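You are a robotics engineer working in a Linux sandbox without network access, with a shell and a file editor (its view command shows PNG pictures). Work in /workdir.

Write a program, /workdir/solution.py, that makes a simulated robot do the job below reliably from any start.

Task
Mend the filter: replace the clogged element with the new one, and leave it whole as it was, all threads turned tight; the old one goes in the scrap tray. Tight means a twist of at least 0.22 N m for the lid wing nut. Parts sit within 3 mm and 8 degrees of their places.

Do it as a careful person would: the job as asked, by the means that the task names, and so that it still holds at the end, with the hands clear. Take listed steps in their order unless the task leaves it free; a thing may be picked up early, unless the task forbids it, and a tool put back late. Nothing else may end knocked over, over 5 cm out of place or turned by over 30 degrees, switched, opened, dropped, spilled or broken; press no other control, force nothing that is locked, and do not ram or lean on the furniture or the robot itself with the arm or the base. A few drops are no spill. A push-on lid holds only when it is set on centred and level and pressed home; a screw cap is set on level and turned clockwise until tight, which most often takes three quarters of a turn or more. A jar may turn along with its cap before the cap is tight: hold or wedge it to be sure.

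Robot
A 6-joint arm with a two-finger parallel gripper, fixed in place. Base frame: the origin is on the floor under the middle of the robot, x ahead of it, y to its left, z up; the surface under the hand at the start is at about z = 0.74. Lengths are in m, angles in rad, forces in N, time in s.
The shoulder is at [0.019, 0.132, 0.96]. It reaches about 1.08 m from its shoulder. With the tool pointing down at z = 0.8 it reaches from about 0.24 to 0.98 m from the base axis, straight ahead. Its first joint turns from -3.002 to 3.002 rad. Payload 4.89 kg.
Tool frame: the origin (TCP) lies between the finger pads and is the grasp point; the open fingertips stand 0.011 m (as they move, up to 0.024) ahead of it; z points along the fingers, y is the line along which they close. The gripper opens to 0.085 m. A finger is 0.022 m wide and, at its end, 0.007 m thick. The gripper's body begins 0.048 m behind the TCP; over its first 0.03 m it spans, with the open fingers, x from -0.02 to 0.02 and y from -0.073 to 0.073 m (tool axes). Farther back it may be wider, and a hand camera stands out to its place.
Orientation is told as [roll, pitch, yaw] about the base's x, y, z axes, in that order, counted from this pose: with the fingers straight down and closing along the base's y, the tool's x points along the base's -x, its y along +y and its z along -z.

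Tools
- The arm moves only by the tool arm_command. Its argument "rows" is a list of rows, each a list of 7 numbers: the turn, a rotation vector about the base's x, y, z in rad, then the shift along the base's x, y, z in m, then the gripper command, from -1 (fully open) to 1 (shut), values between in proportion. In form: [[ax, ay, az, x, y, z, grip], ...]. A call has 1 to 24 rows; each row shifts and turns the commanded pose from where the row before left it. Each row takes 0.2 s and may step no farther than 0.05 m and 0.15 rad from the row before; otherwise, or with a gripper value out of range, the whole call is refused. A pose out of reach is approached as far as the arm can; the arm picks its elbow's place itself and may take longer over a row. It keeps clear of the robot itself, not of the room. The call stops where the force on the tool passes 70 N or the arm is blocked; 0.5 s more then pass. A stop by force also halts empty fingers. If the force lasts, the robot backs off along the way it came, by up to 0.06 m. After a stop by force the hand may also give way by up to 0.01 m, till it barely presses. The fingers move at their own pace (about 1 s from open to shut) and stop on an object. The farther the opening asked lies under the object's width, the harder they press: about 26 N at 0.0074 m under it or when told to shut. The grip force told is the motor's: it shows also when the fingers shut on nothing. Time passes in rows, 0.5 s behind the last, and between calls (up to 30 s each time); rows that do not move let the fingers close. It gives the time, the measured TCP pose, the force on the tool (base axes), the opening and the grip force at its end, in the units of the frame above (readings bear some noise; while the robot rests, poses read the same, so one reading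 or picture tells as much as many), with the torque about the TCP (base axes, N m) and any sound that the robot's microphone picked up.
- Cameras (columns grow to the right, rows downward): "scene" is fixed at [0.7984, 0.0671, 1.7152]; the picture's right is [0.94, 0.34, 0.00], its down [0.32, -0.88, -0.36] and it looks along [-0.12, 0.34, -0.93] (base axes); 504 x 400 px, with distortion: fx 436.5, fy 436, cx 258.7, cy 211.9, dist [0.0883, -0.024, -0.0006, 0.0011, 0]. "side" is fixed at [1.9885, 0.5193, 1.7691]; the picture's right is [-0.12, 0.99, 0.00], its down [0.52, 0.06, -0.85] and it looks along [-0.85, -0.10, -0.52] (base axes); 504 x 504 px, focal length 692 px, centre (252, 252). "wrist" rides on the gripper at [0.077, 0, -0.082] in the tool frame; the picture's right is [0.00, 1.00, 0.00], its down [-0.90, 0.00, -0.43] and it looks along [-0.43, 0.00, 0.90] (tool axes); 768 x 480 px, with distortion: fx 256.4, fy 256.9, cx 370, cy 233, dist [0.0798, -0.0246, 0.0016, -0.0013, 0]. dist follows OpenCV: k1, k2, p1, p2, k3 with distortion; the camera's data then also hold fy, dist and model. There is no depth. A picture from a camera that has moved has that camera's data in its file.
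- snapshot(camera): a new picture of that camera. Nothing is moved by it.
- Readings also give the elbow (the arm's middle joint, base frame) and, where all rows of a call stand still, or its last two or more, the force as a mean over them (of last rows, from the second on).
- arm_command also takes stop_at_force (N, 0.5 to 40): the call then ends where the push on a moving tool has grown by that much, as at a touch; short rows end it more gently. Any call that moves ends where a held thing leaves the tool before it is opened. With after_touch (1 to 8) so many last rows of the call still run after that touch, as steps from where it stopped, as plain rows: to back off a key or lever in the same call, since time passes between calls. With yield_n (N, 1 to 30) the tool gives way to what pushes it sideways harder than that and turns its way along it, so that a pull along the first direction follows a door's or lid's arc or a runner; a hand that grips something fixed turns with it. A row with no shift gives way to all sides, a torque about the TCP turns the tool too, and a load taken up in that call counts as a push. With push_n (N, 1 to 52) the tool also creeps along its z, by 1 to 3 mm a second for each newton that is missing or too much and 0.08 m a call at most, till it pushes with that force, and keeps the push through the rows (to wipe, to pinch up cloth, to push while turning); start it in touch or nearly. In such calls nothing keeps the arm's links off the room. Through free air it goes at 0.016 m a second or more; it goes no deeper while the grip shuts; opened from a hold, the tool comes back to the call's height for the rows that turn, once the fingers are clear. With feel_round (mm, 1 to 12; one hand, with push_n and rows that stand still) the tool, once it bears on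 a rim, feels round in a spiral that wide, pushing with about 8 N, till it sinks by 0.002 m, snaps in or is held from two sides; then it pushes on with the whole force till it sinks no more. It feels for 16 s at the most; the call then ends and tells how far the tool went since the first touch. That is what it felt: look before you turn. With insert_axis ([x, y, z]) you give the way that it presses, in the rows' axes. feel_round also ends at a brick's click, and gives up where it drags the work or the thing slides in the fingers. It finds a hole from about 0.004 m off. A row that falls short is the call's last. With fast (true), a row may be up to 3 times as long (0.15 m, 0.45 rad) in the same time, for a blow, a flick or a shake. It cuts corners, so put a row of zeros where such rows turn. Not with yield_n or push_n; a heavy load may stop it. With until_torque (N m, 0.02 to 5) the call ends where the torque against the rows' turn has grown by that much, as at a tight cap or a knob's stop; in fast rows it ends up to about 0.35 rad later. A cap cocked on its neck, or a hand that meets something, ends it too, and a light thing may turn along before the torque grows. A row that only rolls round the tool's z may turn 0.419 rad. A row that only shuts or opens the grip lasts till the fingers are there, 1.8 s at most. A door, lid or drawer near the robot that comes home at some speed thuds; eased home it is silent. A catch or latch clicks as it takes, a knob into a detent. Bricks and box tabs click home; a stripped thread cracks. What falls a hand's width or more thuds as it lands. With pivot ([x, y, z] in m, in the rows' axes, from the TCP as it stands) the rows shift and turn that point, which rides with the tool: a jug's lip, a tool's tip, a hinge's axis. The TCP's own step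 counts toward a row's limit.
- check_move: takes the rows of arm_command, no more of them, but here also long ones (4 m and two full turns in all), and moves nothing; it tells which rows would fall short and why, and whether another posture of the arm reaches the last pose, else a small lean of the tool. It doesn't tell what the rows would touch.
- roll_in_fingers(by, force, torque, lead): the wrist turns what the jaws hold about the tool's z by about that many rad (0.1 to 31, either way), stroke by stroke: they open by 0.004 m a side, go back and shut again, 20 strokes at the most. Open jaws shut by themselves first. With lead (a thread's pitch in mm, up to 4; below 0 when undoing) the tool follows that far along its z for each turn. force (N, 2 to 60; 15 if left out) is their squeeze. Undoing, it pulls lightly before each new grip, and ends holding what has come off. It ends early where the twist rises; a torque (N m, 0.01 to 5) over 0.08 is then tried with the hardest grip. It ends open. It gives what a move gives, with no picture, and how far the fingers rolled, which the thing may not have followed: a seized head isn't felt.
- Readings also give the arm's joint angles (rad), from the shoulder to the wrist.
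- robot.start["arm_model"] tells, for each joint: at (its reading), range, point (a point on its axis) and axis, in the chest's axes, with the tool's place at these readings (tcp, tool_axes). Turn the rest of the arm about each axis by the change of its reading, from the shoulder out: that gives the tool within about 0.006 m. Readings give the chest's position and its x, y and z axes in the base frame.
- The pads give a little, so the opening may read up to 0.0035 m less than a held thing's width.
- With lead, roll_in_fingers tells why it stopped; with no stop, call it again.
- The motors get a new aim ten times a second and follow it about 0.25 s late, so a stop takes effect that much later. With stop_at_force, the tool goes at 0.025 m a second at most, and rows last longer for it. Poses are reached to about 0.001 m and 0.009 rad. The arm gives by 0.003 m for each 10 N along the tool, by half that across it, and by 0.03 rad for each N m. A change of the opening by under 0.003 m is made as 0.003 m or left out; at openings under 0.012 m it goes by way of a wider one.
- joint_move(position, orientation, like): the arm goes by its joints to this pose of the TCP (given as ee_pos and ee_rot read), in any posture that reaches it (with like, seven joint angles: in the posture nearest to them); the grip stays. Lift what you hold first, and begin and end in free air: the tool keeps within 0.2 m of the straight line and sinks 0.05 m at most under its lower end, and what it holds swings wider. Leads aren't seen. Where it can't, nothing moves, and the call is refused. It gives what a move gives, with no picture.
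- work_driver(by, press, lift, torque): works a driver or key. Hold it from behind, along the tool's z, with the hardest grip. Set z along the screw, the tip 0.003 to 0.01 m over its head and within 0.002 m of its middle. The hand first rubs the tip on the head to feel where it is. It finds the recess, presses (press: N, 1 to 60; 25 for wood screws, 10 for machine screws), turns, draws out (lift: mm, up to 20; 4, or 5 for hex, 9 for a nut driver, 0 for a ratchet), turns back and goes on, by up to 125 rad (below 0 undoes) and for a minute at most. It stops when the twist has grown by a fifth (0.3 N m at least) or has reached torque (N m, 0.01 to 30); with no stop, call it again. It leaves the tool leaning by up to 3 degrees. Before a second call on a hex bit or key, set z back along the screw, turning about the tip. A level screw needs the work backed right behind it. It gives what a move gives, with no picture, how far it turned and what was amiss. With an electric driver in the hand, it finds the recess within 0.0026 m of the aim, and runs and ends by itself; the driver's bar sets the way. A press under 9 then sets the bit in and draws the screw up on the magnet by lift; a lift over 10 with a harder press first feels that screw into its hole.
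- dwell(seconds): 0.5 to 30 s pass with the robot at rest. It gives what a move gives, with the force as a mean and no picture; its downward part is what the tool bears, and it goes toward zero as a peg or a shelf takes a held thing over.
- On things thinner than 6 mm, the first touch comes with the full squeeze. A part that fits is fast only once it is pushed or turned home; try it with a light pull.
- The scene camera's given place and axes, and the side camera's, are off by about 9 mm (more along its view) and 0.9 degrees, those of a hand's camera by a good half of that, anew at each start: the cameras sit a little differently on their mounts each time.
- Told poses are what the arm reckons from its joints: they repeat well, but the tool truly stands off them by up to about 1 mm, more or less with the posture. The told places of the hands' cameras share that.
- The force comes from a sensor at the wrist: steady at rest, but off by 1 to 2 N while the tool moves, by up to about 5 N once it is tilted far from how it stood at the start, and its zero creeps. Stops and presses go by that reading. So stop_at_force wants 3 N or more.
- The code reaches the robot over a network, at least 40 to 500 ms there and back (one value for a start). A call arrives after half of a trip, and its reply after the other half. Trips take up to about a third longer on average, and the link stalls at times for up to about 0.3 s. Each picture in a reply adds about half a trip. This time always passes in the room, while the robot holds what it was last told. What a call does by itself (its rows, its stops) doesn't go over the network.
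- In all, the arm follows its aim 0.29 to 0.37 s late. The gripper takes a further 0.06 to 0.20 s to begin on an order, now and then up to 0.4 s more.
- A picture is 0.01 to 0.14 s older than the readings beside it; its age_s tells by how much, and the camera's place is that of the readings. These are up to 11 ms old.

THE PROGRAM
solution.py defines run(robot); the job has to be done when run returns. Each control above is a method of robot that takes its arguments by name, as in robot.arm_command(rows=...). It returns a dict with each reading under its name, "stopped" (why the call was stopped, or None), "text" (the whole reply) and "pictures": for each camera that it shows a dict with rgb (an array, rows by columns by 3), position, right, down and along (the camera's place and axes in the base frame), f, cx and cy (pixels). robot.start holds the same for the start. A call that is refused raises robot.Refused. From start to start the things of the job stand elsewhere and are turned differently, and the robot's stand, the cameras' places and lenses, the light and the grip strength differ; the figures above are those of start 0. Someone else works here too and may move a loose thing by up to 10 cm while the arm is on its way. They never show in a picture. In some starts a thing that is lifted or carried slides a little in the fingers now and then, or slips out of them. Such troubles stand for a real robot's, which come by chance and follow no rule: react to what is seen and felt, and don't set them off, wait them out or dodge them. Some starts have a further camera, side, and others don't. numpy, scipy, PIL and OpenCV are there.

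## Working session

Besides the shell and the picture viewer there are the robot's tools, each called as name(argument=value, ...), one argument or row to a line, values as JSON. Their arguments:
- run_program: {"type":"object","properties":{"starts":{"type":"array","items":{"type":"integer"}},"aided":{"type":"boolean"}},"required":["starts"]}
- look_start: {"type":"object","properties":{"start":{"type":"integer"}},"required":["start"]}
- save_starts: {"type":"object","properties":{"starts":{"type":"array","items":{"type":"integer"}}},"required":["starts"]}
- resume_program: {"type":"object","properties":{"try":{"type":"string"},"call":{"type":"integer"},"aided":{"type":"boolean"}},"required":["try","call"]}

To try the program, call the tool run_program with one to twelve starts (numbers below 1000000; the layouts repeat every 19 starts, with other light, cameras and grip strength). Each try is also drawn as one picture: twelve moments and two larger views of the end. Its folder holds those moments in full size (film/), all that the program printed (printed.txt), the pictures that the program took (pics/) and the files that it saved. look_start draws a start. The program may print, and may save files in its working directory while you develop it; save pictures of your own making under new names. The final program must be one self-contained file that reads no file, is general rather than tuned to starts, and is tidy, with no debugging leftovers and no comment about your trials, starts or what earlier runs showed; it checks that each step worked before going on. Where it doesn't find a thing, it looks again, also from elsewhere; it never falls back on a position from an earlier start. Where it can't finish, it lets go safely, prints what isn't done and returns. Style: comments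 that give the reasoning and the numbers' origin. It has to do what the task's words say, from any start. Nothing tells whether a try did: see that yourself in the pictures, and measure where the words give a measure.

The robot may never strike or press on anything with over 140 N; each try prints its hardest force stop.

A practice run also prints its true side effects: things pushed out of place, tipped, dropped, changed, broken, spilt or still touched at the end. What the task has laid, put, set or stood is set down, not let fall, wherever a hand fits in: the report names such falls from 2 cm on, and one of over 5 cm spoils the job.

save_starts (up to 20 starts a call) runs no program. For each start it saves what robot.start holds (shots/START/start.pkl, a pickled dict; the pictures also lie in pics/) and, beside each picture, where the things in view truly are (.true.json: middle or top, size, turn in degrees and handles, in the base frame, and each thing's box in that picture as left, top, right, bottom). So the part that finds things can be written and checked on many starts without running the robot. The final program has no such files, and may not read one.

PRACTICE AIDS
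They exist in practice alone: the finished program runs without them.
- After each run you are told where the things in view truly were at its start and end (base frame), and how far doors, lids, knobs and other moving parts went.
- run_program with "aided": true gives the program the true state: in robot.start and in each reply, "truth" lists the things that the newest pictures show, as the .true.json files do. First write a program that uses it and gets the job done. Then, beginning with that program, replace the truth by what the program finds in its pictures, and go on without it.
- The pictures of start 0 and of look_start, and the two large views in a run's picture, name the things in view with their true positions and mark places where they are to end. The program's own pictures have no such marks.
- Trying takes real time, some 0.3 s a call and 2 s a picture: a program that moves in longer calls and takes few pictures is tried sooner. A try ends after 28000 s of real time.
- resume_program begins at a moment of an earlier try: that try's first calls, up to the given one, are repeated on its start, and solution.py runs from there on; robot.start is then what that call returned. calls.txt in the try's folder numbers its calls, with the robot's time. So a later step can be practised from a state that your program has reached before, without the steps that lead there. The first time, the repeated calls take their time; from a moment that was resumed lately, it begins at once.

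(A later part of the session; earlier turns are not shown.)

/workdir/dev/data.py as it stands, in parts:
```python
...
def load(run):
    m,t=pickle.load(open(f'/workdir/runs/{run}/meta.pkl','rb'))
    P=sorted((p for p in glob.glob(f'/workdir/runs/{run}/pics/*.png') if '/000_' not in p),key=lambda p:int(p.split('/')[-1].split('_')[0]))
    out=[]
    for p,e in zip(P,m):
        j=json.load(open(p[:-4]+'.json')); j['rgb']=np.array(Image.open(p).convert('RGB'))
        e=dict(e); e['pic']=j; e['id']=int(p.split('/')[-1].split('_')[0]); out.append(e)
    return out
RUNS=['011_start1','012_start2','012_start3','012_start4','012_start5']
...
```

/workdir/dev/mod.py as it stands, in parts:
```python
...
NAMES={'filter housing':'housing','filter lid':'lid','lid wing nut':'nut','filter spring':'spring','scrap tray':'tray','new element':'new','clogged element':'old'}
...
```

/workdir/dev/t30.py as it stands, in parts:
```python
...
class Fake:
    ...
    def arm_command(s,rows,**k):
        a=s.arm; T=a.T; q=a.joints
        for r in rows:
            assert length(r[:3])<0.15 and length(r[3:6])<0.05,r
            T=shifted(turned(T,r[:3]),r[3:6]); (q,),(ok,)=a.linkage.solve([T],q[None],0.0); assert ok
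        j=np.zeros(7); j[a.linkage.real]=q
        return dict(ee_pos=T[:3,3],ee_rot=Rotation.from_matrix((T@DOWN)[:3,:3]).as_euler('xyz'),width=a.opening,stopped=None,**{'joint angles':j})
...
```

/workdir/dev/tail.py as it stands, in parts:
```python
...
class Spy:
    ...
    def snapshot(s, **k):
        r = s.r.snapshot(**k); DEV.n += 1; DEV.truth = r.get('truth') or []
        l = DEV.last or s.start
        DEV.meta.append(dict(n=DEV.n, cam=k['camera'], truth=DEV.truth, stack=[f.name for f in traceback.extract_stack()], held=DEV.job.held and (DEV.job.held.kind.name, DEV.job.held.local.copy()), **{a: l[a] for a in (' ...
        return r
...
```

```bash
cd /workdir && cat runs/015_start6/log.txt | sed "s/'//g" | cut -c1-200
```

```text
cmd 0.00 yaw -2.351 Mz 0.020 -> 0.000 w 16.8 [-0.7, -0.1, -0.2] [(ter lid, 45.0, 869.0), (ing nut, 45.0, 886.0), (ing nut, 45.0, 886.0), (housing, 45.0, 815.0)]
cmd -0.05 yaw -2.398 Mz 0.130 -> 0.080 w 16.8 [0.1, 1.0, 0.0] [(ter lid, 45.0, 869.0), (ing nut, 45.0, 886.0), (ing nut, 45.0, 886.0), (housing, 45.0, 815.0)]
cmd -0.10 yaw -2.445 Mz 0.080 -> 0.010 w 16.8 [0.4, 0.1, -0.1] [(ter lid, 45.0, 869.0), (ing nut, 45.0, 886.0), (ing nut, 45.0, 886.0), (housing, 45.0, 815.0)]
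cmd -0.15 yaw -2.501 Mz 0.060 -> 0.010 w 16.8 [0.3, 0.1, 0.2] [(ter lid, 45.0, 869.0), (ing nut, 45.0, 886.0), (ing nut, 45.0, 886.0), (housing, 45.0, 815.0)]
cmd -0.20 yaw -2.546 Mz 0.040 -> -0.030 w 16.8 [0.2, 0.4, 0.1] [(ter lid, 45.0, 869.0), (ing nut, 45.0, 886.0), (ing nut, 45.0, 886.0), (housing, 45.0, 815.0)]
cmd -0.25 yaw -2.604 Mz 0.010 -> -0.050 w 16.5 [1.0, -0.1, -0.2] [(ter lid, 45.0, 869.0), (ing nut, 45.0, 886.0), (ing nut, 45.0, 886.0), (housing, 45.0, 815.0)]
cmd -0.30 yaw -2.649 Mz -0.010 -> -0.120 w 16.5 [0.6, -0.3, -0.3] [(ter lid, 45.0, 869.0), (ing nut, 45.0, 886.0), (ing nut, 45.0, 886.0), (housing, 45.0, 815.0)]
cmd -0.35 yaw -2.698 Mz -0.010 -> -0.060 w 15.9 [0.4, 0.0, -0.1] [(ter lid, 45.0, 869.0), (ing nut, 45.0, 886.0), (ing nut, 45.0, 886.0), (housing, 45.0, 815.0)]
cmd -0.40 yaw -2.742 Mz 0.030 -> 0.000 w 15.6 [1.8, 3.1, -0.7] [(ter lid, 45.0, 869.0), (ing nut, 45.0, 886.0), (ing nut, 45.0, 886.0), (housing, 45.0, 815.0)]
cmd -0.45 yaw -2.742 Mz -0.020 -> 0.010 w 15.6 [0.5, 2.2, 1.6] [(ter lid, 45.0, 869.0), (ing nut, 45.0, 886.0), (ing nut, 45.0, 886.0), (housing, 45.0, 815.0)]
cmd -0.50 yaw -2.742 Mz -0.040 -> -0.040 w 15.6 [0.9, 5.4, -0.6] [(ter lid, 44.0, 869.0), (ing nut, 44.0, 886.0), (ing nut, 45.0, 887.0), (housing, 44.0, 815.0)]
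cmd -0.55 yaw -2.744 Mz -0.080 -> -0.030 w 15.6 [1.0, 3.9, 1.4] [(ter lid, 44.0, 869.0), (ing nut, 44.0, 886.0), (ing nut, 44.0, 887.0), (housing, 44.0, 815.0)]
cmd -0.60 yaw -2.754 Mz -0.040 -> -0.020 w 15.6 [3.3, 5.3, -0.7] [(ter lid, 43.0, 869.0), (ing nut, 43.0, 886.0), (ing nut, 43.0, 886.0), (housing, 43.0, 815.0)]
cmd -0.65 yaw -2.756 Mz -0.040 -> -0.050 w 15.9 [2.5, 4.4, -0.3] [(ter lid, 43.0, 869.0), (ing nut, 43.0, 886.0), (ing nut, 43.0, 886.0), (housing, 43.0, 815.0)]
cmd -0.70 yaw -2.756 Mz -0.090 -> -0.070 w 15.9 [2.0, 4.3, -0.5] [(ter lid, 42.0, 869.0), (ing nut, 42.0, 886.0), (ing nut, 43.0, 887.0), (housing, 42.0, 815.0)]
cmd -0.75 yaw -2.761 Mz -0.080 -> -0.090 w 15.9 [1.7, 4.1, 1.1] [(ter lid, 42.0, 869.0), (ing nut, 42.0, 886.0), (ing nut, 42.0, 887.0), (housing, 42.0, 815.0)]
cmd -0.80 yaw -2.766 Mz -0.090 -> -0.060 w 15.9 [0.4, 3.1, 2.1] [(ter lid, 42.0, 869.0), (ing nut, 42.0, 886.0), (ing nut, 42.0, 887.0), (housing, 42.0, 815.0)]
cmd -0.85 yaw -2.766 Mz -0.080 -> -0.070 w 15.9 [0.8, 3.2, 3.0] [(ter lid, 41.0, 869.0), (ing nut, 41.0, 886.0), (ing nut, 42.0, 887.0), (housing, 41.0, 815.0)]
cmd -0.90 yaw -2.768 Mz -0.120 -> -0.080 w 15.9 [2.7, 3.9, 0.0] [(ter lid, 41.0, 869.0), (ing nut, 41.0, 886.0), (ing nut, 42.0, 887.0), (housing, 41.0, 815.0)]
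cmd -0.95 yaw -2.775 Mz -0.100 -> -0.060 w 15.9 [3.6, 4.6, -0.3] [(ter lid, 40.0, 869.0), (ing nut, 40.0, 886.0), (ing nut, 41.0, 887.0), (housing, 40.0, 815.0)]
cmd -1.00 yaw -2.777 Mz -0.070 -> -0.100 w 15.9 [4.9, 6.3, -0.6] [(ter lid, 40.0, 869.0), (ing nut, 40.0, 886.0), (ing nut, 41.0, 887.0), (housing, 40.0, 815.0)]
cmd -1.05 yaw -2.777 Mz -0.140 -> -0.100 w 15.9 [4.8, 6.5, -0.3] [(ter lid, 40.0, 869.0), (ing nut, 40.0, 886.0), (ing nut, 41.0, 886.0), (housing, 40.0, 815.0)]
cmd -1.10 yaw -2.787 Mz -0.100 -> -0.130 w 15.9 [4.9, 6.0, -0.3] [(ter lid, 39.0, 869.0), (ing nut, 39.0, 886.0), (ing nut, 40.0, 886.0), (housing, 39.0, 815.0)]
cmd -1.15 yaw -2.791 Mz -0.100 -> -0.080 w 15.9 [1.2, 3.4, 2.3] [(ter lid, 39.0, 869.0), (ing nut, 39.0, 886.0), (ing nut, 40.0, 887.0), (housing, 39.0, 815.0)]
cmd -1.20 yaw -2.793 Mz -0.070 -> -0.120 w 16.5 [4.6, 6.2, -0.1] [(ter lid, 38.0, 869.0), (ing nut, 38.0, 886.0), (ing nut, 40.0, 887.0), (housing, 38.0, 815.0)]
cmd -1.25 yaw -2.794 Mz -0.120 -> -0.120 w 16.5 [5.1, 6.4, -0.1] [(ter lid, 38.0, 869.0), (ing nut, 38.0, 886.0), (ing nut, 40.0, 886.0), (housing, 38.0, 815.0)]
cmd -1.30 yaw -2.796 Mz -0.100 -> -0.090 w 16.5 [2.0, 4.0, 2.0] [(ter lid, 37.0, 869.0), (ing nut, 38.0, 886.0), (ing nut, 39.0, 887.0), (housing, 37.0, 815.0)]
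cmd -1.35 yaw -2.801 Mz -0.100 -> -0.100 w 16.5 [3.3, 4.3, -0.1] [(ter lid, 37.0, 869.0), (ing nut, 37.0, 886.0), (ing nut, 39.0, 887.0), (housing, 37.0, 815.0)]
cmd -1.40 yaw -2.803 Mz -0.120 -> -0.090 w 16.5 [1.5, 2.6, 2.0] [(ter lid, 37.0, 869.0), (ing nut, 37.0, 886.0), (ing nut, 39.0, 887.0), (housing, 37.0, 815.0)]
cmd -1.45 yaw -2.807 Mz -0.130 -> -0.110 w 16.5 [2.4, 4.7, 0.3] [(ter lid, 36.0, 869.0), (ing nut, 36.0, 886.0), (ing nut, 39.0, 887.0), (housing, 36.0, 815.0)]
cmd -1.50 yaw -2.812 Mz -0.130 -> -0.120 w 16.5 [4.3, 5.3, -0.1] [(ter lid, 36.0, 869.0), (ing nut, 36.0, 886.0), (ing nut, 38.0, 887.0), (housing, 36.0, 815.0)]
after 5 s [-0.1, -0.15, -0.11] [(ter lid, 36.0, 869.0), (ing nut, 36.0, 886.0), (ing nut, 39.0, 887.0), (housing, 36.0, 815.0)]
cmd -1.45 yaw -2.765 Mz -0.170 -> -0.090 w 16.5 [2.9, 0.3, -0.5] [(ter lid, 36.0, 869.0), (ing nut, 36.0, 886.0), (ing nut, 41.0, 886.0), (housing, 36.0, 815.0)]
cmd -1.40 yaw -2.712 Mz -0.100 -> -0.080 w 16.5 [0.0, 0.2, 2.8] [(ter lid, 36.0, 869.0), (ing nut, 36.0, 886.0), (ing nut, 44.0, 886.0), (housing, 36.0, 815.0)]
cmd -1.35 yaw -2.662 Mz -0.070 -> -0.060 w 16.5 [2.1, -0.4, 2.4] [(ter lid, 36.0, 869.0), (ing nut, 36.0, 886.0), (ing nut, 47.0, 886.0), (housing, 36.0, 815.0)]
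cmd -1.30 yaw -2.609 Mz -0.050 -> -0.040 w 16.5 [2.5, -0.3, -0.2] [(ter lid, 36.0, 869.0), (ing nut, 36.0, 886.0), (ing nut, 50.0, 887.0), (housing, 36.0, 815.0)]
cmd -1.25 yaw -2.564 Mz -0.050 -> -0.050 w 16.5 [2.0, -0.5, 2.1] [(ter lid, 36.0, 869.0), (ing nut, 36.0, 886.0), (ing nut, 53.0, 887.0), (housing, 36.0, 815.0)]
cmd -1.20 yaw -2.514 Mz -0.050 -> -0.060 w 16.5 [2.0, -0.9, 1.9] [(ter lid, 36.0, 869.0), (ing nut, 36.0, 886.0), (ing nut, 56.0, 887.0), (housing, 36.0, 815.0)]
cmd -1.15 yaw -2.461 Mz -0.050 -> -0.050 w 16.5 [2.4, -0.7, 2.0] [(ter lid, 36.0, 869.0), (ing nut, 36.0, 886.0), (ing nut, 59.0, 887.0), (housing, 36.0, 815.0)]
cmd -1.10 yaw -2.412 Mz -0.050 -> -0.060 w 16.5 [2.3, -1.1, 1.9] [(ter lid, 36.0, 869.0), (ing nut, 36.0, 886.0), (ing nut, 61.0, 887.0), (housing, 36.0, 815.0)]
cmd -1.05 yaw -2.363 Mz -0.040 -> -0.040 w 16.5 [2.1, -0.6, 2.2] [(ter lid, 36.0, 869.0), (ing nut, 36.0, 886.0), (ing nut, 64.0, 887.0), (housing, 36.0, 815.0)]
cmd -1.00 yaw -2.311 Mz -0.050 -> -0.050 w 16.5 [4.0, -1.5, 2.4] [(ter lid, 36.0, 869.0), (ing nut, 36.0, 886.0), (ing nut, 67.0, 887.0), (housing, 36.0, 815.0)]
cmd -0.95 yaw -2.264 Mz -0.050 -> -0.040 w 16.5 [4.3, -1.2, 1.9] [(ter lid, 36.0, 869.0), (ing nut, 36.0, 886.0), (ing nut, 70.0, 887.0), (housing, 36.0, 815.0)]
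cmd -0.90 yaw -2.213 Mz -0.050 -> -0.060 w 16.5 [4.9, -1.5, 2.4] [(ter lid, 36.0, 869.0), (ing nut, 36.0, 886.0), (ing nut, 73.0, 887.0), (housing, 36.0, 815.0)]
cmd -0.85 yaw -2.168 Mz -0.050 -> -0.050 w 16.5 [6.2, 1.0, 2.0] [(ter lid, 36.0, 869.0), (ing nut, 36.0, 886.0), (ing nut, 76.0, 887.0), (housing, 36.0, 815.0)]
cmd -0.80 yaw -2.112 Mz -0.060 -> -0.070 w 15.9 [6.3, 1.6, -0.3] [(ter lid, 36.0, 869.0), (ing nut, 36.0, 886.0), (ing nut, 80.0, 887.0), (housing, 36.0, 815.0)]
cmd -0.75 yaw -2.066 Mz -0.060 -> -0.050 w 15.9 [7.1, 2.3, -0.3] [(ter lid, 36.0, 869.0), (ing nut, 36.0, 886.0), (ing nut, 82.0, 887.0), (housing, 36.0, 815.0)]
cmd -0.70 yaw -2.012 Mz -0.070 -> -0.060 w 15.9 [7.0, 2.0, -0.1] [(ter lid, 36.0, 869.0), (ing nut, 36.0, 886.0), (ing nut, 86.0, 887.0), (housing, 36.0, 815.0)]
cmd -0.65 yaw -1.967 Mz -0.050 -> -0.030 w 15.9 [6.4, 2.0, -0.5] [(ter lid, 36.0, 869.0), (ing nut, 36.0, 886.0), (ing nut, 88.0, 887.0), (housing, 36.0, 815.0)]
cmd -0.60 yaw -1.913 Mz -0.050 -> -0.060 w 15.9 [6.6, 1.8, 1.4] [(ter lid, 36.0, 869.0), (ing nut, 36.0, 886.0), (ing nut, 91.0, 887.0), (housing, 36.0, 815.0)]
cmd -0.55 yaw -1.870 Mz -0.060 -> -0.040 w 15.9 [5.6, 1.3, 1.4] [(ter lid, 36.0, 869.0), (ing nut, 36.0, 886.0), (ing nut, 94.0, 887.0), (housing, 36.0, 815.0)]
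cmd -0.50 yaw -1.813 Mz -0.060 -> -0.040 w 15.9 [5.2, 1.6, 1.0] [(ter lid, 36.0, 869.0), (ing nut, 36.0, 886.0), (ing nut, 97.0, 887.0), (housing, 36.0, 815.0)]
cmd -0.45 yaw -1.761 Mz -0.050 -> -0.050 w 15.9 [4.8, 1.5, 0.6] [(ter lid, 36.0, 869.0), (ing nut, 36.0, 886.0), (ing nut, 100.0, 887.0), (housing, 36.0, 815.0)]
cmd -0.40 yaw -1.712 Mz -0.070 -> -0.030 w 15.9 [7.1, 0.7, 0.3] [(ter lid, 36.0, 869.0), (ing nut, 36.0, 886.0), (ing nut, 103.0, 887.0), (housing, 36.0, 815.0)]
cmd -0.35 yaw -1.669 Mz -0.060 -> -0.040 w 15.9 [5.2, 2.0, 1.2] [(ter lid, 36.0, 869.0), (ing nut, 36.0, 886.0), (ing nut, 106.0, 887.0), (housing, 36.0, 815.0)]
cmd -0.30 yaw -1.614 Mz -0.070 -> -0.060 w 15.9 [7.5, 1.5, 0.5] [(ter lid, 36.0, 869.0), (ing nut, 36.0, 886.0), (ing nut, 109.0, 887.0), (housing, 36.0, 815.0)]
cmd -0.25 yaw -1.564 Mz -0.050 -> -0.050 w 15.9 [7.4, 1.5, 0.7] [(ter lid, 36.0, 869.0), (ing nut, 36.0, 886.0), (ing nut, 112.0, 887.0), (housing, 36.0, 815.0)]
cmd -0.20 yaw -1.511 Mz -0.050 -> -0.030 w 15.9 [5.2, 4.3, 2.6] [(ter lid, 37.0, 869.0), (ing nut, 37.0, 886.0), (ing nut, 115.0, 887.0), (housing, 37.0, 815.0)]
cmd -0.15 yaw -1.463 Mz -0.050 -> -0.040 w 15.9 [6.1, 1.9, 1.1] [(ter lid, 37.0, 869.0), (ing nut, 37.0, 886.0), (ing nut, 118.0, 887.0), (housing, 37.0, 815.0)]
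cmd -0.10 yaw -1.415 Mz -0.060 -> -0.050 w 15.9 [6.2, 5.3, 0.4] [(ter lid, 37.0, 869.0), (ing nut, 37.0, 886.0), (ing nut, 121.0, 887.0), (housing, 37.0, 815.0)]
cmd -0.05 yaw -1.363 Mz -0.030 -> -0.030 w 15.9 [4.5, 2.3, 1.2] [(ter lid, 37.0, 869.0), (ing nut, 37.0, 886.0), (ing nut, 124.0, 887.0), (housing, 37.0, 815.0)]
cmd 0.00 yaw -1.314 Mz -0.020 -> -0.010 w 15.9 [4.6, 2.9, 2.2] [(ter lid, 37.0, 869.0), (ing nut, 37.0, 886.0), (ing nut, 126.0, 887.0), (housing, 37.0, 815.0)]
cmd 0.05 yaw -1.263 Mz -0.040 -> -0.030 w 15.9 [3.9, 2.6, 1.6] [(ter lid, 37.0, 869.0), (ing nut, 37.0, 886.0), (ing nut, 129.0, 887.0), (housing, 37.0, 815.0)]
cmd 0.10 yaw -1.215 Mz -0.050 -> -0.020 w 15.9 [5.4, 5.2, 1.7] [(ter lid, 37.0, 869.0), (ing nut, 37.0, 886.0), (ing nut, 132.0, 887.0), (housing, 37.0, 815.0)]
cmd 0.15 yaw -1.164 Mz -0.040 -> -0.050 w 15.9 [6.5, 2.1, 1.3] [(ter lid, 37.0, 869.0), (ing nut, 37.0, 886.0), (ing nut, 135.0, 887.0), (housing, 37.0, 815.0)]
cmd 0.20 yaw -1.115 Mz -0.040 -> -0.030 w 15.9 [5.3, 4.0, 1.3] [(ter lid, 37.0, 869.0), (ing nut, 37.0, 886.0), (ing nut, 138.0, 887.0), (housing, 37.0, 815.0)]
cmd 0.25 yaw -1.059 Mz -0.050 -> -0.030 w 15.9 [4.5, 3.0, 1.5] [(ter lid, 37.0, 869.0), (ing nut, 37.0, 886.0), (ing nut, 141.0, 887.0), (housing, 37.0, 815.0)]
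cmd 0.30 yaw -1.016 Mz -0.040 -> -0.020 w 15.9 [5.1, 5.0, 3.0] [(ter lid, 37.0, 869.0), (ing nut, 37.0, 886.0), (ing nut, 144.0, 887.0), (housing, 37.0, 815.0)]
```

```bash
cd /workdir && cat > dev/exp_tight.py <<'EOF'
import numpy as np
def run(robot):
    log=open('log.txt','w')
    st={'a':0}
    def tr():
        t=robot.snapshot(camera='wrist')['truth']
        return [(x['yaw']) for x in t if x['name'] in('lid wing nut','filter housing')]
    def step(a,g=1,snap=True,n=1):
        r=robot.arm_command(rows=[[0,0,a/n,0,0,0,g]]*n); m0=r['moment'][2]; y0=r['ee_rot'][2]; st['a']+=a
        r=robot.arm_command(rows=[[0,0,0,0,0,0,g]]*3); m1=r['moment'][2]
        print('cmd %.2f yaw %.3f %.3f Mz %.2f -> %.2f w %.1f'%(st['a'],y0,r['ee_rot'][2],m0,m1,r['width']*1000),r['contact_force'],tr() if snap else '',file=log,flush=True)
        return m0,m1
    step(0)
    for i in range(22): step(0.04)
    step(0,-0.18); step(np.pi,-0.18,n=8); step(0,1)
    for i in range(45):
        m0,m1=step(-0.04)
        if m0>0.6: break
    for i in range(3): step(0)
    step(0,-0.18); step(0.4,-0.18); step(0,1)
    for i in range(22): step(0.04)
EOF
cp dev/exp_tight.py solution.py
```

```text
(no output)
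```

resume_program(
  try="014_start6",
  call=34,
  aided=true,
)

```text
start 6: the program ran to its end; ended at 338 s after 294 calls; force stops 0; side effects: rf nut1 is still touched; picture: runs/016_start6/film.png
truly, at the start (base frame, m): new element middle [0.691, 0.247, 0.796], turned 44.0 degrees; filter lid middle [0.588, 0.291, 0.869], turned 45.0 degrees; lid wing nut middle [0.547, 0.25, 0.886], turned 45.0 degrees; lid wing nut middle [0.629, 0.332, 0.886], turned 45.0 degrees; scrap top [0.574, 0.079, 0.744], turned 45.0 degrees; filter housing middle [0.586, 0.293, 0.815], turned 45.0 degrees; scrap tray middle [0.574, 0.079, 0.757], turned 45.0 degrees; return filter leaflet middle [0.509, 0.489, 0.873], turned 51.0 degrees
truly, at the end (base frame, m): new element middle [0.691, 0.247, 0.796], turned 44.0 degrees; filter lid middle [0.589, 0.292, 0.869], turned 45.0 degrees; lid wing nut middle [0.547, 0.251, 0.886], turned 45.0 degrees; lid wing nut middle [0.63, 0.332, 0.886], turned 39.0 degrees; scrap top [0.574, 0.079, 0.744], turned 45.0 degrees; filter housing middle [0.586, 0.294, 0.815], turned 45.0 degrees; return filter leaflet middle [0.509, 0.489, 0.873], turned 51.0 degrees; scrap tray middle [0.574, 0.079, 0.757], turned 45.0 degrees; pump gasket middle [0.903, 0.653, 0.768], turned 45.0 degrees
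```

```bash
cd /workdir && cat runs/016_start6/log.txt | sed "s/'//g" | cut -c1-200
```

```text
cmd 0.00 yaw -2.351 -2.351 Mz 0.02 -> 0.04 w 16.8 [-1.1, 0.1, 0.5] [45.0, 45.0, 45.0]
cmd 0.04 yaw -2.316 -2.312 Mz -0.11 -> -0.05 w 16.8 [0.8, 1.4, 0.0] [45.0, 45.0, 45.0]
cmd 0.08 yaw -2.274 -2.273 Mz -0.09 -> -0.02 w 16.8 [-0.3, 0.5, 0.5] [45.0, 45.0, 45.0]
cmd 0.12 yaw -2.234 -2.233 Mz -0.08 -> 0.00 w 16.8 [0.0, 0.7, 0.1] [45.0, 45.0, 45.0]
cmd 0.16 yaw -2.192 -2.190 Mz -0.04 -> 0.01 w 16.8 [-0.2, 0.9, 0.2] [45.0, 45.0, 45.0]
cmd 0.20 yaw -2.154 -2.154 Mz -0.03 -> 0.02 w 16.5 [0.3, 0.9, -0.3] [45.0, 45.0, 45.0]
cmd 0.24 yaw -2.115 -2.114 Mz 0.00 -> 0.07 w 16.5 [-0.3, 0.2, 0.1] [45.0, 45.0, 45.0]
cmd 0.28 yaw -2.075 -2.074 Mz 0.03 -> 0.07 w 16.5 [0.0, 0.7, -0.3] [45.0, 45.0, 45.0]
cmd 0.32 yaw -2.030 -2.028 Mz 0.11 -> 0.13 w 15.9 [0.8, 0.7, -0.2] [45.0, 45.0, 45.0]
cmd 0.36 yaw -1.995 -1.993 Mz -0.04 -> 0.01 w 15.9 [-0.5, 0.2, -0.2] [45.0, 45.0, 45.0]
cmd 0.40 yaw -1.953 -1.951 Mz -0.13 -> -0.07 w 15.6 [-0.9, 0.5, 1.1] [45.0, 45.0, 45.0]
cmd 0.44 yaw -1.920 -1.916 Mz -0.21 -> -0.10 w 15.9 [0.7, 0.4, -0.5] [45.0, 46.0, 45.0]
cmd 0.48 yaw -1.876 -1.874 Mz -0.16 -> -0.07 w 15.9 [0.6, 0.7, 0.0] [45.0, 48.0, 45.0]
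cmd 0.52 yaw -1.838 -1.836 Mz -0.15 -> -0.10 w 15.9 [-0.9, 0.1, 0.2] [45.0, 50.0, 45.0]
cmd 0.56 yaw -1.792 -1.791 Mz -0.12 -> -0.09 w 15.9 [-2.5, 0.6, 0.2] [45.0, 53.0, 45.0]
cmd 0.60 yaw -1.756 -1.756 Mz -0.07 -> -0.05 w 15.9 [-0.5, 0.6, -0.2] [45.0, 55.0, 45.0]
cmd 0.64 yaw -1.710 -1.712 Mz -0.04 -> -0.03 w 15.9 [-0.4, 0.7, -0.2] [45.0, 58.0, 45.0]
cmd 0.68 yaw -1.674 -1.674 Mz -0.02 -> -0.02 w 15.9 [-3.2, 1.0, 0.9] [45.0, 60.0, 45.0]
cmd 0.72 yaw -1.635 -1.635 Mz -0.04 -> -0.04 w 15.9 [-0.6, 0.0, -0.2] [45.0, 62.0, 45.0]
cmd 0.76 yaw -1.590 -1.590 Mz -0.04 -> -0.02 w 15.9 [-2.8, 0.5, 0.3] [45.0, 65.0, 45.0]
cmd 0.80 yaw -1.552 -1.552 Mz -0.03 -> -0.02 w 15.6 [-0.1, 0.3, -0.3] [45.0, 67.0, 45.0]
cmd 0.84 yaw -1.513 -1.513 Mz -0.04 -> -0.04 w 15.6 [-2.6, 0.5, 0.2] [45.0, 69.0, 45.0]
cmd 0.88 yaw -1.477 -1.477 Mz -0.04 -> -0.04 w 15.6 [-0.4, 0.2, -0.2] [45.0, 72.0, 45.0]
cmd 0.88 yaw -1.468 -1.468 Mz 0.01 -> 0.00 w 50.1 [0.2, 0.1, -0.3] [45.0, 72.0, 45.0]
cmd 4.02 yaw 1.672 1.670 Mz 0.00 -> -0.01 w 50.1 [0.0, 0.4, -0.3] [45.0, 72.0, 45.0]
cmd 4.02 yaw 1.670 1.670 Mz -0.01 -> -0.01 w 15.9 [-2.6, 0.0, -0.2] [45.0, 72.0, 45.0]
cmd 3.98 yaw 1.633 1.633 Mz 0.03 -> 0.00 w 15.6 [-0.1, 0.6, -0.2] [45.0, 70.0, 45.0]
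cmd 3.94 yaw 1.592 1.592 Mz 0.04 -> 0.03 w 15.6 [0.3, 0.4, 0.0] [45.0, 67.0, 45.0]
cmd 3.90 yaw 1.550 1.550 Mz 0.03 -> 0.01 w 15.6 [0.0, 0.4, -0.2] [45.0, 65.0, 45.0]
cmd 3.86 yaw 1.511 1.511 Mz 0.03 -> 0.01 w 15.6 [0.0, 0.2, -0.8] [45.0, 63.0, 45.0]
cmd 3.82 yaw 1.475 1.475 Mz 0.03 -> 0.03 w 15.6 [-0.1, 0.5, -0.2] [45.0, 61.0, 45.0]
cmd 3.78 yaw 1.428 1.428 Mz 0.03 -> 0.02 w 15.6 [0.1, 0.5, -0.5] [45.0, 58.0, 45.0]
cmd 3.74 yaw 1.395 1.393 Mz 0.06 -> 0.02 w 15.6 [-0.7, 0.2, 0.1] [45.0, 56.0, 45.0]
cmd 3.70 yaw 1.351 1.349 Mz 0.10 -> 0.02 w 15.6 [0.0, 0.4, 0.4] [45.0, 54.0, 45.0]
cmd 3.66 yaw 1.318 1.313 Mz 0.13 -> 0.08 w 15.6 [0.4, 0.8, -0.2] [45.0, 53.0, 45.0]
cmd 3.62 yaw 1.274 1.272 Mz 0.15 -> 0.10 w 15.6 [-0.5, 0.2, 0.3] [45.0, 51.0, 45.0]
cmd 3.58 yaw 1.239 1.236 Mz 0.17 -> 0.10 w 15.9 [0.5, -0.5, -0.3] [45.0, 50.0, 45.0]
cmd 3.54 yaw 1.196 1.194 Mz 0.22 -> 0.15 w 15.9 [0.0, 1.0, 0.2] [45.0, 48.0, 45.0]
cmd 3.50 yaw 1.157 1.154 Mz 0.25 -> 0.13 w 15.9 [0.2, 0.5, -0.2] [45.0, 47.0, 45.0]
cmd 3.46 yaw 1.117 1.113 Mz 0.24 -> 0.12 w 15.9 [0.2, 0.6, -0.6] [45.0, 45.0, 45.0]
cmd 3.42 yaw 1.075 1.073 Mz 0.25 -> 0.14 w 15.9 [-0.3, 0.3, -0.2] [45.0, 44.0, 45.0]
cmd 3.38 yaw 1.040 1.037 Mz 0.25 -> 0.13 w 16.5 [0.2, 0.5, -0.7] [45.0, 44.0, 45.0]
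cmd 3.34 yaw 0.999 0.995 Mz 0.22 -> 0.12 w 16.5 [0.5, 0.7, -0.5] [45.0, 44.0, 45.0]
cmd 3.30 yaw 0.956 0.953 Mz 0.18 -> 0.13 w 16.8 [0.2, 1.0, -0.5] [45.0, 44.0, 45.0]
cmd 3.26 yaw 0.913 0.911 Mz 0.18 -> 0.11 w 16.8 [0.3, 0.5, -0.6] [45.0, 44.0, 45.0]
cmd 3.22 yaw 0.880 0.876 Mz 0.17 -> 0.08 w 16.8 [0.3, 0.9, -0.8] [45.0, 44.0, 45.0]
cmd 3.18 yaw 0.838 0.836 Mz 0.16 -> 0.07 w 16.8 [0.5, 0.4, -0.6] [45.0, 44.0, 45.0]
cmd 3.14 yaw 0.799 0.797 Mz 0.14 -> 0.10 w 16.8 [2.3, -1.0, -0.4] [45.0, 44.0, 45.0]
cmd 3.10 yaw 0.756 0.756 Mz 0.12 -> 0.07 w 16.8 [0.0, 0.2, -0.3] [45.0, 44.0, 45.0]
cmd 3.06 yaw 0.712 0.711 Mz 0.12 -> 0.06 w 16.8 [2.9, -0.5, -0.6] [45.0, 44.0, 45.0]
cmd 3.02 yaw 0.675 0.674 Mz 0.09 -> 0.04 w 16.8 [2.8, -0.8, -0.4] [45.0, 44.0, 45.0]
cmd 2.98 yaw 0.632 0.630 Mz 0.06 -> 0.02 w 16.8 [2.3, -0.7, -0.6] [45.0, 44.0, 45.0]
cmd 2.94 yaw 0.593 0.593 Mz 0.05 -> -0.04 w 16.8 [0.4, 0.7, -0.6] [45.0, 44.0, 45.0]
cmd 2.90 yaw 0.552 0.550 Mz -0.01 -> -0.07 w 16.5 [0.1, 1.3, -0.6] [45.0, 44.0, 45.0]
cmd 2.86 yaw 0.515 0.513 Mz -0.01 -> -0.07 w 16.5 [0.0, 0.7, -0.5] [45.0, 44.0, 45.0]
cmd 2.82 yaw 0.475 0.473 Mz -0.02 -> -0.07 w 16.5 [0.3, 0.8, -0.6] [45.0, 44.0, 45.0]
cmd 2.78 yaw 0.435 0.433 Mz -0.03 -> -0.08 w 15.9 [0.2, 0.4, -0.7] [45.0, 44.0, 45.0]
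cmd 2.74 yaw 0.396 0.394 Mz 0.03 -> 0.02 w 15.6 [0.1, -3.0, -0.6] [45.0, 44.0, 45.0]
cmd 2.70 yaw 0.354 0.353 Mz 0.14 -> 0.13 w 15.6 [-1.1, -1.5, -0.7] [45.0, 44.0, 45.0]
cmd 2.66 yaw 0.325 0.321 Mz 0.25 -> 0.15 w 15.9 [2.3, -0.8, -0.5] [45.0, 43.0, 45.0]
cmd 2.62 yaw 0.281 0.278 Mz 0.32 -> 0.20 w 15.9 [-1.3, -2.8, 0.3] [45.0, 43.0, 45.0]
cmd 2.58 yaw 0.245 0.239 Mz 0.34 -> 0.21 w 15.9 [-1.8, -3.0, 0.1] [45.0, 41.0, 45.0]
cmd 2.54 yaw 0.207 0.202 Mz 0.39 -> 0.23 w 16.5 [-1.9, -2.2, 0.0] [45.0, 39.0, 45.0]
cmd 2.50 yaw 0.168 0.163 Mz 0.45 -> 0.26 w 16.5 [-2.7, -2.6, 0.5] [45.0, 37.0, 45.0]
cmd 2.46 yaw 0.131 0.125 Mz 0.45 -> 0.28 w 16.5 [-1.4, -1.8, -0.7] [45.0, 35.0, 45.0]
cmd 2.42 yaw 0.087 0.081 Mz 0.50 -> 0.33 w 16.5 [-2.6, -2.6, -0.8] [45.0, 33.0, 45.0]
cmd 2.38 yaw 0.053 0.045 Mz 0.48 -> 0.38 w 16.5 [-2.5, -2.8, 0.6] [45.0, 32.0, 45.0]
cmd 2.34 yaw 0.012 0.004 Mz 0.60 -> 0.38 w 16.8 [-1.8, -2.2, 0.6] [45.0, 30.0, 45.0]
cmd 2.30 yaw -0.031 -0.037 Mz 0.59 -> 0.38 w 16.8 [-1.2, -1.6, -0.6] [45.0, 27.0, 45.0]
cmd 2.26 yaw -0.065 -0.072 Mz 0.66 -> 0.42 w 16.8 [-0.6, -1.5, -0.7] [45.0, 26.0, 44.0]
cmd 2.26 yaw -0.073 -0.075 Mz 0.40 -> 0.38 w 16.8 [-1.4, -1.7, -0.7] [45.0, 25.0, 44.0]
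cmd 2.26 yaw -0.075 -0.077 Mz 0.33 -> 0.34 w 16.5 [-1.1, -1.5, -0.5] [45.0, 25.0, 44.0]
cmd 2.26 yaw -0.077 -0.077 Mz 0.29 -> 0.26 w 16.5 [-0.8, -1.5, -0.7] [45.0, 25.0, 44.0]
cmd 2.26 yaw -0.086 -0.086 Mz 0.00 -> -0.01 w 50.4 [-0.3, 1.0, -0.6] [45.0, 25.0, 44.0]
cmd 2.66 yaw 0.314 0.311 Mz 0.01 -> 0.01 w 50.4 [-0.8, 0.9, -0.7] [45.0, 25.0, 44.0]
cmd 2.66 yaw 0.311 0.311 Mz -0.02 -> -0.02 w 16.8 [1.9, -0.9, -0.9] [45.0, 25.0, 44.0]
cmd 2.70 yaw 0.340 0.346 Mz -0.13 -> -0.09 w 16.8 [2.4, -0.6, -1.1] [45.0, 25.0, 44.0]
cmd 2.74 yaw 0.387 0.389 Mz -0.13 -> -0.07 w 16.8 [1.6, -0.7, -0.5] [45.0, 25.0, 44.0]
cmd 2.78 yaw 0.428 0.430 Mz -0.13 -> -0.06 w 16.8 [-0.6, 1.5, -1.1] [45.0, 25.0, 44.0]
cmd 2.82 yaw 0.464 0.466 Mz -0.09 -> -0.04 w 16.8 [-0.5, 1.3, -0.6] [45.0, 25.0, 44.0]
cmd 2.86 yaw 0.510 0.512 Mz -0.10 -> -0.06 w 16.8 [-0.2, 1.2, -0.8] [45.0, 25.0, 44.0]
cmd 2.90 yaw 0.546 0.546 Mz -0.07 -> -0.01 w 16.8 [-0.3, 0.8, -0.8] [45.0, 25.0, 44.0]
cmd 2.94 yaw 0.590 0.592 Mz -0.05 -> 0.00 w 16.8 [-0.5, 0.8, -0.7] [45.0, 25.0, 44.0]
cmd 2.98 yaw 0.627 0.628 Mz -0.03 -> 0.01 w 16.8 [-0.2, 1.1, -0.9] [45.0, 25.0, 44.0]
cmd 3.02 yaw 0.674 0.675 Mz -0.02 -> 0.06 w 16.5 [-1.0, 0.6, 0.0] [45.0, 25.0, 44.0]
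cmd 3.06 yaw 0.710 0.712 Mz 0.01 -> 0.06 w 16.5 [-0.5, 1.3, -1.0] [45.0, 25.0, 44.0]
cmd 3.10 yaw 0.749 0.751 Mz 0.06 -> 0.10 w 15.9 [-0.1, 1.6, -1.0] [45.0, 25.0, 44.0]
cmd 3.14 yaw 0.789 0.792 Mz -0.03 -> 0.03 w 15.9 [-0.5, 1.4, -0.9] [45.0, 25.0, 44.0]
cmd 3.18 yaw 0.825 0.827 Mz -0.11 -> -0.06 w 15.6 [-0.3, 0.9, -0.4] [45.0, 25.0, 44.0]
cmd 3.22 yaw 0.866 0.869 Mz -0.17 -> -0.09 w 15.9 [-0.4, 1.3, -1.0] [45.0, 25.0, 44.0]
cmd 3.26 yaw 0.904 0.909 Mz -0.30 -> -0.17 w 15.9 [-1.7, -0.2, -0.3] [45.0, 26.0, 44.0]
cmd 3.30 yaw 0.937 0.942 Mz -0.37 -> -0.17 w 15.9 [-2.3, -0.2, 0.3] [45.0, 26.0, 45.0]
cmd 3.34 yaw 0.972 0.981 Mz -0.51 -> -0.27 w 16.5 [-1.6, -1.9, -0.5] [45.0, 27.0, 45.0]
cmd 3.38 yaw 1.016 1.023 Mz -0.43 -> -0.29 w 16.5 [-2.4, -2.3, 1.0] [45.0, 30.0, 45.0]
cmd 3.42 yaw 1.054 1.061 Mz -0.43 -> -0.25 w 16.5 [-2.7, -2.4, 0.5] [45.0, 32.0, 45.0]
cmd 3.46 yaw 1.096 1.102 Mz -0.40 -> -0.22 w 16.5 [-2.9, -2.0, 0.8] [45.0, 34.0, 45.0]
cmd 3.50 yaw 1.138 1.143 Mz -0.38 -> -0.27 w 16.5 [-2.5, -2.7, 0.9] [45.0, 37.0, 45.0]
cmd 3.54 yaw 1.178 1.182 Mz -0.30 -> -0.19 w 16.5 [-3.1, -2.5, -0.3] [45.0, 39.0, 45.0]
```

```bash
cd /workdir && awk '$1>=156 && $1<=161 || $1>=177 && $1<=182 || $1>=199 && $1<=206' runs/014_start1/log.txt | grep '  \. ' | cut -c1-260 | sed 's/  */ /g'; awk '$1>=188 && $1<=192' runs/014_start6/log.txt | grep '  \. ' | cut -c1-260 | sed 's/  */ /g'; grep -h "feel_round" runs/014*/log.txt | cut -c1-330 | sed 's/  */ /g'
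cat > dev/exp_tight2.py <<'EOF'
import numpy as np
def run(robot):
    log=open('log.txt','w')
    st={'a':0}
    def tr():
        t=robot.snapshot(camera='wrist')['truth']
        return [(x['yaw']) for x in t if x['name'] in('lid wing nut','filter housing')]
    def step(a,g=1,snap=True,n=1):
        r=robot.arm_command(rows=[[0,0,a/n,0,0,0,g]]*n); m0=r['moment'][2]; y0=r['ee_rot'][2]; st['a']+=a
        print('cmd %.2f yaw %.3f Mz %.2f w %.1f'%(st['a'],y0,m0,r['width']*1000),r['contact_force'],tr() if snap else '',file=log,flush=True)
        return m0
    step(0,0.1); step(0.4,0.1); step(0,1)
    for i in range(30): step(0.04)
EOF
cp dev/exp_tight2.py solution.py
```

```text
157 301 . 8 d [ -0.3 0.2 -51.3] r 0.00 {'stop_at_force': 4} -> [552.4 256.1 866.4] w 85.3 F [-0.2 0.3 0.5] Mz -0.01 q6 -0.55
158 303 . 1 d [0. 0. 0.] r 0.00 -> [552.4 256.1 866.6] w 68.0 F [-1. 0. 0.8] Mz -0.02 q6 -0.55
159 305 . 5 d [ 0.3 -0.2 71. ] r 0.00 -> [552.6 255.4 936.2] w 35.6 F [ 0.2 0.4 -0.2] Mz -0.02 q6 -0.55 stopped in row 5: the held thing left the tool; the commanded pose is now the measured one
160 307 . 1 d [0. 0. 0.] r 0.00 -> [552.6 255.4 936.7] w 85.3 F [ 0.2 0.5 -0.2] Mz -0.03 q6 -0.55
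161 308 . 3 d [-0.1 -0.1 30. ] r 0.00 -> [552.2 255.5 966.3] w 85.3 F [ 0.2 -0.5 -0.4] Mz -0.02 q6 -0.55
178 344 . 8 d [ 0.1 0.2 -51. ] r 0.00 {'stop_at_force': 4} -> [552.5 255.9 866.7] w 85.3 F [-0.2 0.5 0.1] Mz 0.00 q6 -0.55
179 346 . 1 d [0. 0. 0.] r 0.00 -> [552.5 255.8 866.9] w 68.0 F [-0.1 0.5 0.4] Mz -0.01 q6 -0.55
180 348 . 5 d [-0.5 -0. 71. ] r 0.00 -> [551.8 255.8 937.6] w 46.1 F [-0.9 0.8 0. ] Mz -0.02 q6 -0.55 stopped in row 5: the held thing left the tool; the commanded pose is now the measured one
181 350 . 1 d [0. 0. 0.] r 0.00 -> [551.9 255.9 937.7] w 85.3 F [-0.7 0.3 0.1] Mz -0.02 q6 -0.55
182 352 . 3 d [-0.3 -0. 30. ] r 0.00 -> [552.2 255.9 967. ] w 85.3 F [-0.6 -0.2 -0.3] Mz -0.02 q6 -0.55
200 389 . 8 d [ 0.2 0.5 -51.6] r 0.00 {'stop_at_force': 4} -> [552.9 256.1 866.2] w 85.3 F [-0.3 0.3 1.3] Mz 0.00 q6 -0.56
201 391 . 1 d [0. 0. 0.] r 0.00 -> [552.9 256.1 866.4] w 68.0 F [-0.3 0.4 0.8] Mz -0.03 q6 -0.56
202 393 . 5 d [-0.1 -0.2 71. ] r 0.00 -> [552.8 256.1 937.4] w 68.0 F [-0.5 0.3 -2.6] Mz -0.01 q6 -0.56
203 395 . 6 d [160. -39.8 0. ] r -0.39 -> [713.3 215.4 937.1] w 68.0 F [-0.7 -0.1 -2.6] Mz -0.01 q6 -0.28
204 397 . 5 d [ 0. 0. -116.6] r 0.00 -> [713.3 216.2 820.5] w 68.0 F [ 0. 0.2 -2.4] Mz -0.01 q6 -0.28
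206 401 . 12 d [ -0.5 0.1 -60.7] r -0.00 {'stop_at_force': 4} -> [712.6 215.6 766.9] w 68.0 F [-0.5 0.2 -2. ] Mz -0.01 q6 -0.28
188 366 . 6 d [ -0. -0.8 -25.7] r 0.04 {'stop_at_force': 4} -> [588.7 292.3 864.6] w 69.3 F [-0.5 1.1 -0.2] Mz 0.02 q6 -0.03
189 368 . 1 d [0. 0. 0.] r 0.00 -> [589.2 292. 864.8] w 48.9 F [-1.1 1. -0.5] Mz 0.00 q6 -0.04
190 370 . 7 d [ 0.7 0.2 108. ] r 0.00 -> [589.2 292.1 939.4] w 19.5 F [-0.8 1.1 -0.5] Mz -0.01 q6 -0.04 stopped in row 5: the held thing left the tool; the commanded pose is now the measured one
191 372 . 1 d [0. 0. 0.] r 0.00 -> [589.2 292.1 939.3] w 69.6 F [-1.1 1.2 -0.4] Mz -0.01 q6 -0.04
192 373 . 3 d [ 0.1 0. 30. ] r 0.00 -> [589.3 292.3 969.9] w 69.6 F [-0.9 1.1 -1. ] Mz 0.00 q6 -0.04
301 574 . 3 d [0. 0. 0.] r 0.00 {'push_n': 6, 'feel_round': 3} -> [630.4 332.8 906.3] w 16.8 F [-1.4 0.3 -0.6] Mz 0.02 q6 -0.73 the tool went since the first touch: [-0.0001, -0.0005, -0.0001] stopped in row 3: it sank and bears again, or is held from two sides; the commanded pose is now the measured one
```

resume_program(
  try="014_start6",
  call=358,
  aided=true,
)

```text
start 6: the program ran to its end; ended at 746 s after 66 calls; force stops 0; side effects: rf housing is still touched; rf clogged was dropped, not set down; picture: runs/017_start6/film.png
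truly, at the start (base frame, m): new element middle [0.691, 0.247, 0.796], turned 44.0 degrees; filter lid middle [0.588, 0.291, 0.869], turned 45.0 degrees; lid wing nut middle [0.547, 0.25, 0.886], turned 45.0 degrees; lid wing nut middle [0.629, 0.332, 0.886], turned 45.0 degrees; scrap top [0.574, 0.079, 0.744], turned 45.0 degrees; filter housing middle [0.586, 0.293, 0.815], turned 45.0 degrees; scrap tray middle [0.574, 0.079, 0.757], turned 45.0 degrees; return filter leaflet middle [0.509, 0.489, 0.873], turned 51.0 degrees
truly, at the end (base frame, m): new element middle [0.691, 0.247, 0.796], turned 44.0 degrees; filter spring middle [0.648, 0.415, 0.746], turned -89.0 degrees; filter lid middle [0.808, 0.312, 0.769], turned 67.0 degrees; lid wing nut middle [0.489, 0.192, 0.75], turned -157.0 degrees; lid wing nut middle [0.71, 0.372, 0.75], turned 135.0 degrees; clogged element middle [0.59, 0.291, 0.808], turned 46.0 degrees; scrap top [0.574, 0.079, 0.744], turned 45.0 degrees; filter housing middle [0.588, 0.294, 0.815], turned 44.0 degrees; return filter leaflet middle [0.509, 0.489, 0.873], turned 51.0 degrees; scrap tray middle [0.574, 0.079, 0.757], turned 45.0 degrees; pump gasket middle [0.903, 0.653, 0.768], turned 45.0 degrees
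```

```bash
cd /workdir; cat runs/017_start6/log.txt | sed "s/'//g" | cut -c1-200
```

```text
cmd 0.00 yaw -0.074 Mz 0.01 w 38.1 [-0.4, 0.4, -0.5] [-157.0, 135.0, 44.0]
cmd 0.40 yaw 0.330 Mz 0.00 w 38.1 [-0.7, 0.0, -0.5] [-157.0, 135.0, 44.0]
cmd 0.40 yaw 0.328 Mz 0.00 w 0.0 [-0.8, 0.3, 1.4] [-157.0, 135.0, 44.0]
cmd 0.44 yaw 0.363 Mz -0.02 w 0.0 [-1.1, 0.2, 2.3] [-157.0, 135.0, 44.0]
cmd 0.48 yaw 0.407 Mz -0.01 w 0.0 [-0.8, 0.0, 2.7] [-157.0, 135.0, 44.0]
cmd 0.52 yaw 0.442 Mz -0.01 w 0.0 [-0.9, 0.5, 2.3] [-157.0, 135.0, 44.0]
cmd 0.56 yaw 0.487 Mz -0.02 w 0.0 [-1.3, 0.1, 2.5] [-157.0, 135.0, 44.0]
cmd 0.60 yaw 0.522 Mz -0.03 w 0.0 [-1.4, 0.0, 2.3] [-157.0, 135.0, 44.0]
cmd 0.64 yaw 0.567 Mz -0.02 w 0.0 [-1.3, 0.3, 2.6] [-157.0, 135.0, 44.0]
cmd 0.68 yaw 0.604 Mz -0.02 w 0.0 [-1.3, 0.4, 2.6] [-157.0, 135.0, 44.0]
cmd 0.72 yaw 0.646 Mz -0.01 w 0.0 [-0.9, 0.5, 2.8] [-157.0, 135.0, 44.0]
cmd 0.76 yaw 0.684 Mz -0.01 w 0.0 [-1.2, 0.5, 2.4] [-157.0, 135.0, 44.0]
cmd 0.80 yaw 0.721 Mz -0.01 w 0.0 [-0.8, 0.2, 2.3] [-157.0, 135.0, 44.0]
cmd 0.84 yaw 0.766 Mz -0.02 w 0.0 [-1.1, 0.0, 2.5] [-157.0, 135.0, 44.0]
cmd 0.88 yaw 0.806 Mz -0.02 w 0.0 [-0.8, 0.8, 2.8] [-157.0, 135.0, 44.0]
cmd 0.92 yaw 0.843 Mz -0.03 w 0.0 [-0.8, 0.0, 2.6] [-157.0, 135.0, 44.0]
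cmd 0.96 yaw 0.888 Mz 0.00 w 0.0 [-0.7, 0.0, 2.9] [-157.0, 135.0, 44.0]
cmd 1.00 yaw 0.925 Mz -0.01 w 0.0 [-1.2, 0.1, 2.6] [-157.0, 135.0, 44.0]
cmd 1.04 yaw 0.967 Mz 0.00 w 0.0 [-0.5, 0.6, 2.9] [-157.0, 135.0, 44.0]
cmd 1.08 yaw 1.004 Mz -0.01 w 0.0 [-0.6, 0.5, 2.9] [-157.0, 135.0, 44.0]
cmd 1.12 yaw 1.042 Mz -0.01 w 0.0 [-0.8, 0.1, 2.5] [-157.0, 135.0, 44.0]
cmd 1.16 yaw 1.082 Mz -0.01 w 0.0 [-0.5, 1.0, 3.0] [-157.0, 135.0, 44.0]
cmd 1.20 yaw 1.125 Mz -0.01 w 0.0 [-1.3, 0.3, 3.1] [-157.0, 135.0, 44.0]
cmd 1.24 yaw 1.166 Mz -0.01 w 0.0 [-2.5, -1.1, 3.7] [-157.0, 135.0, 44.0]
cmd 1.28 yaw 1.201 Mz -0.02 w 0.0 [-1.0, 0.2, 2.8] [-157.0, 135.0, 44.0]
cmd 1.32 yaw 1.248 Mz -0.02 w 0.0 [-0.4, 1.2, 2.4] [-157.0, 135.0, 44.0]
cmd 1.36 yaw 1.283 Mz -0.02 w 0.0 [-0.9, 0.2, 2.8] [-157.0, 135.0, 44.0]
cmd 1.40 yaw 1.321 Mz -0.02 w 0.0 [-1.1, 0.5, 3.0] [-157.0, 135.0, 44.0]
cmd 1.44 yaw 1.369 Mz 0.00 w 0.0 [-1.6, -0.9, 3.5] [-157.0, 135.0, 44.0]
cmd 1.48 yaw 1.403 Mz 0.00 w 0.0 [-0.8, 0.5, 2.2] [-157.0, 135.0, 44.0]
cmd 1.52 yaw 1.445 Mz 0.00 w 0.0 [0.8, -0.6, 2.7] [-157.0, 135.0, 44.0]
cmd 1.56 yaw 1.483 Mz -0.01 w 0.0 [-1.1, 0.4, 2.5] [-157.0, 135.0, 44.0]
cmd 1.60 yaw 1.522 Mz -0.01 w 0.0 [-1.1, 0.3, 2.6] [-157.0, 135.0, 44.0]
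```

```bash
cd /workdir/dev && cat > t34.py <<'EOF'
from mod import *
seen=set()
for run in RUNS:
    D=load(run)
    for k,e in enumerate(D):
        for t in e['truth']:
            if t['name'] in NAMES and t['tilt']>12:
                key=(run,t['name'],t['tilt'])
                if key not in seen: seen.add(key); print(run,k,e['tag'],{a:b for a,b in t.items() if a not in('box',)})
EOF
python t34.py | cut -c1-420 | head -20; cat data.py
```

```text
012_start4 24 over:lid wing nut {'name': 'lid wing nut', 'centre': [0.812, 0.244, 0.748], 'size': [0.04, 0.017, 0.021], 'yaw': 154.0, 'tilt': 90, 'foot_top_z': [0.734, 0.762]}
013_start4 37 lifted:filter lid {'name': 'lid wing nut', 'centre': [0.772, 0.396, 0.752], 'size': [0.04, 0.017, 0.021], 'yaw': -38.0, 'tilt': 19, 'foot_top_z': [0.736, 0.769]}
import pickle,glob,json,numpy as np
from PIL import Image
from scipy.spatial.transform import Rotation as Rot
R0=np.diag([-1.,1,-1])
def load(run):
    m,t=pickle.load(open(f'/workdir/runs/{run}/meta.pkl','rb'))
    P=sorted((p for p in glob.glob(f'/workdir/runs/{run}/pics/*.png') if '/000_' not in p),key=lambda p:int(p.split('/')[-1].split('_')[0]))
    out=[]
    for p,e in zip(P,m):
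        j=json.load(open(p[:-4]+'.json')); j['rgb']=np.array(Image.open(p).convert('RGB'))
        e=dict(e); e['pic']=j; e['id']=int(p.split('/')[-1].split('_')[0]); out.append(e)
    return out
RUNS=['011_start1','012_start2','012_start3','012_start4','012_start5']
RUNS+=['013_start%d'%i for i in (1,4,6,7,8,9,13,14,15,16,17,18)]
def pick(run,tag,k=0):
    m,t=pickle.load(open(f'/workdir/runs/{run}/meta.pkl','rb'))
    P=sorted((p for p in glob.glob(f'/workdir/runs/{run}/pics/*.png') if '/000_' not in p),key=lambda p:int(p.split('/')[-1].split('_')[0]))
    return [p for p,e in zip(P,m) if e['tag']==tag][k]
```

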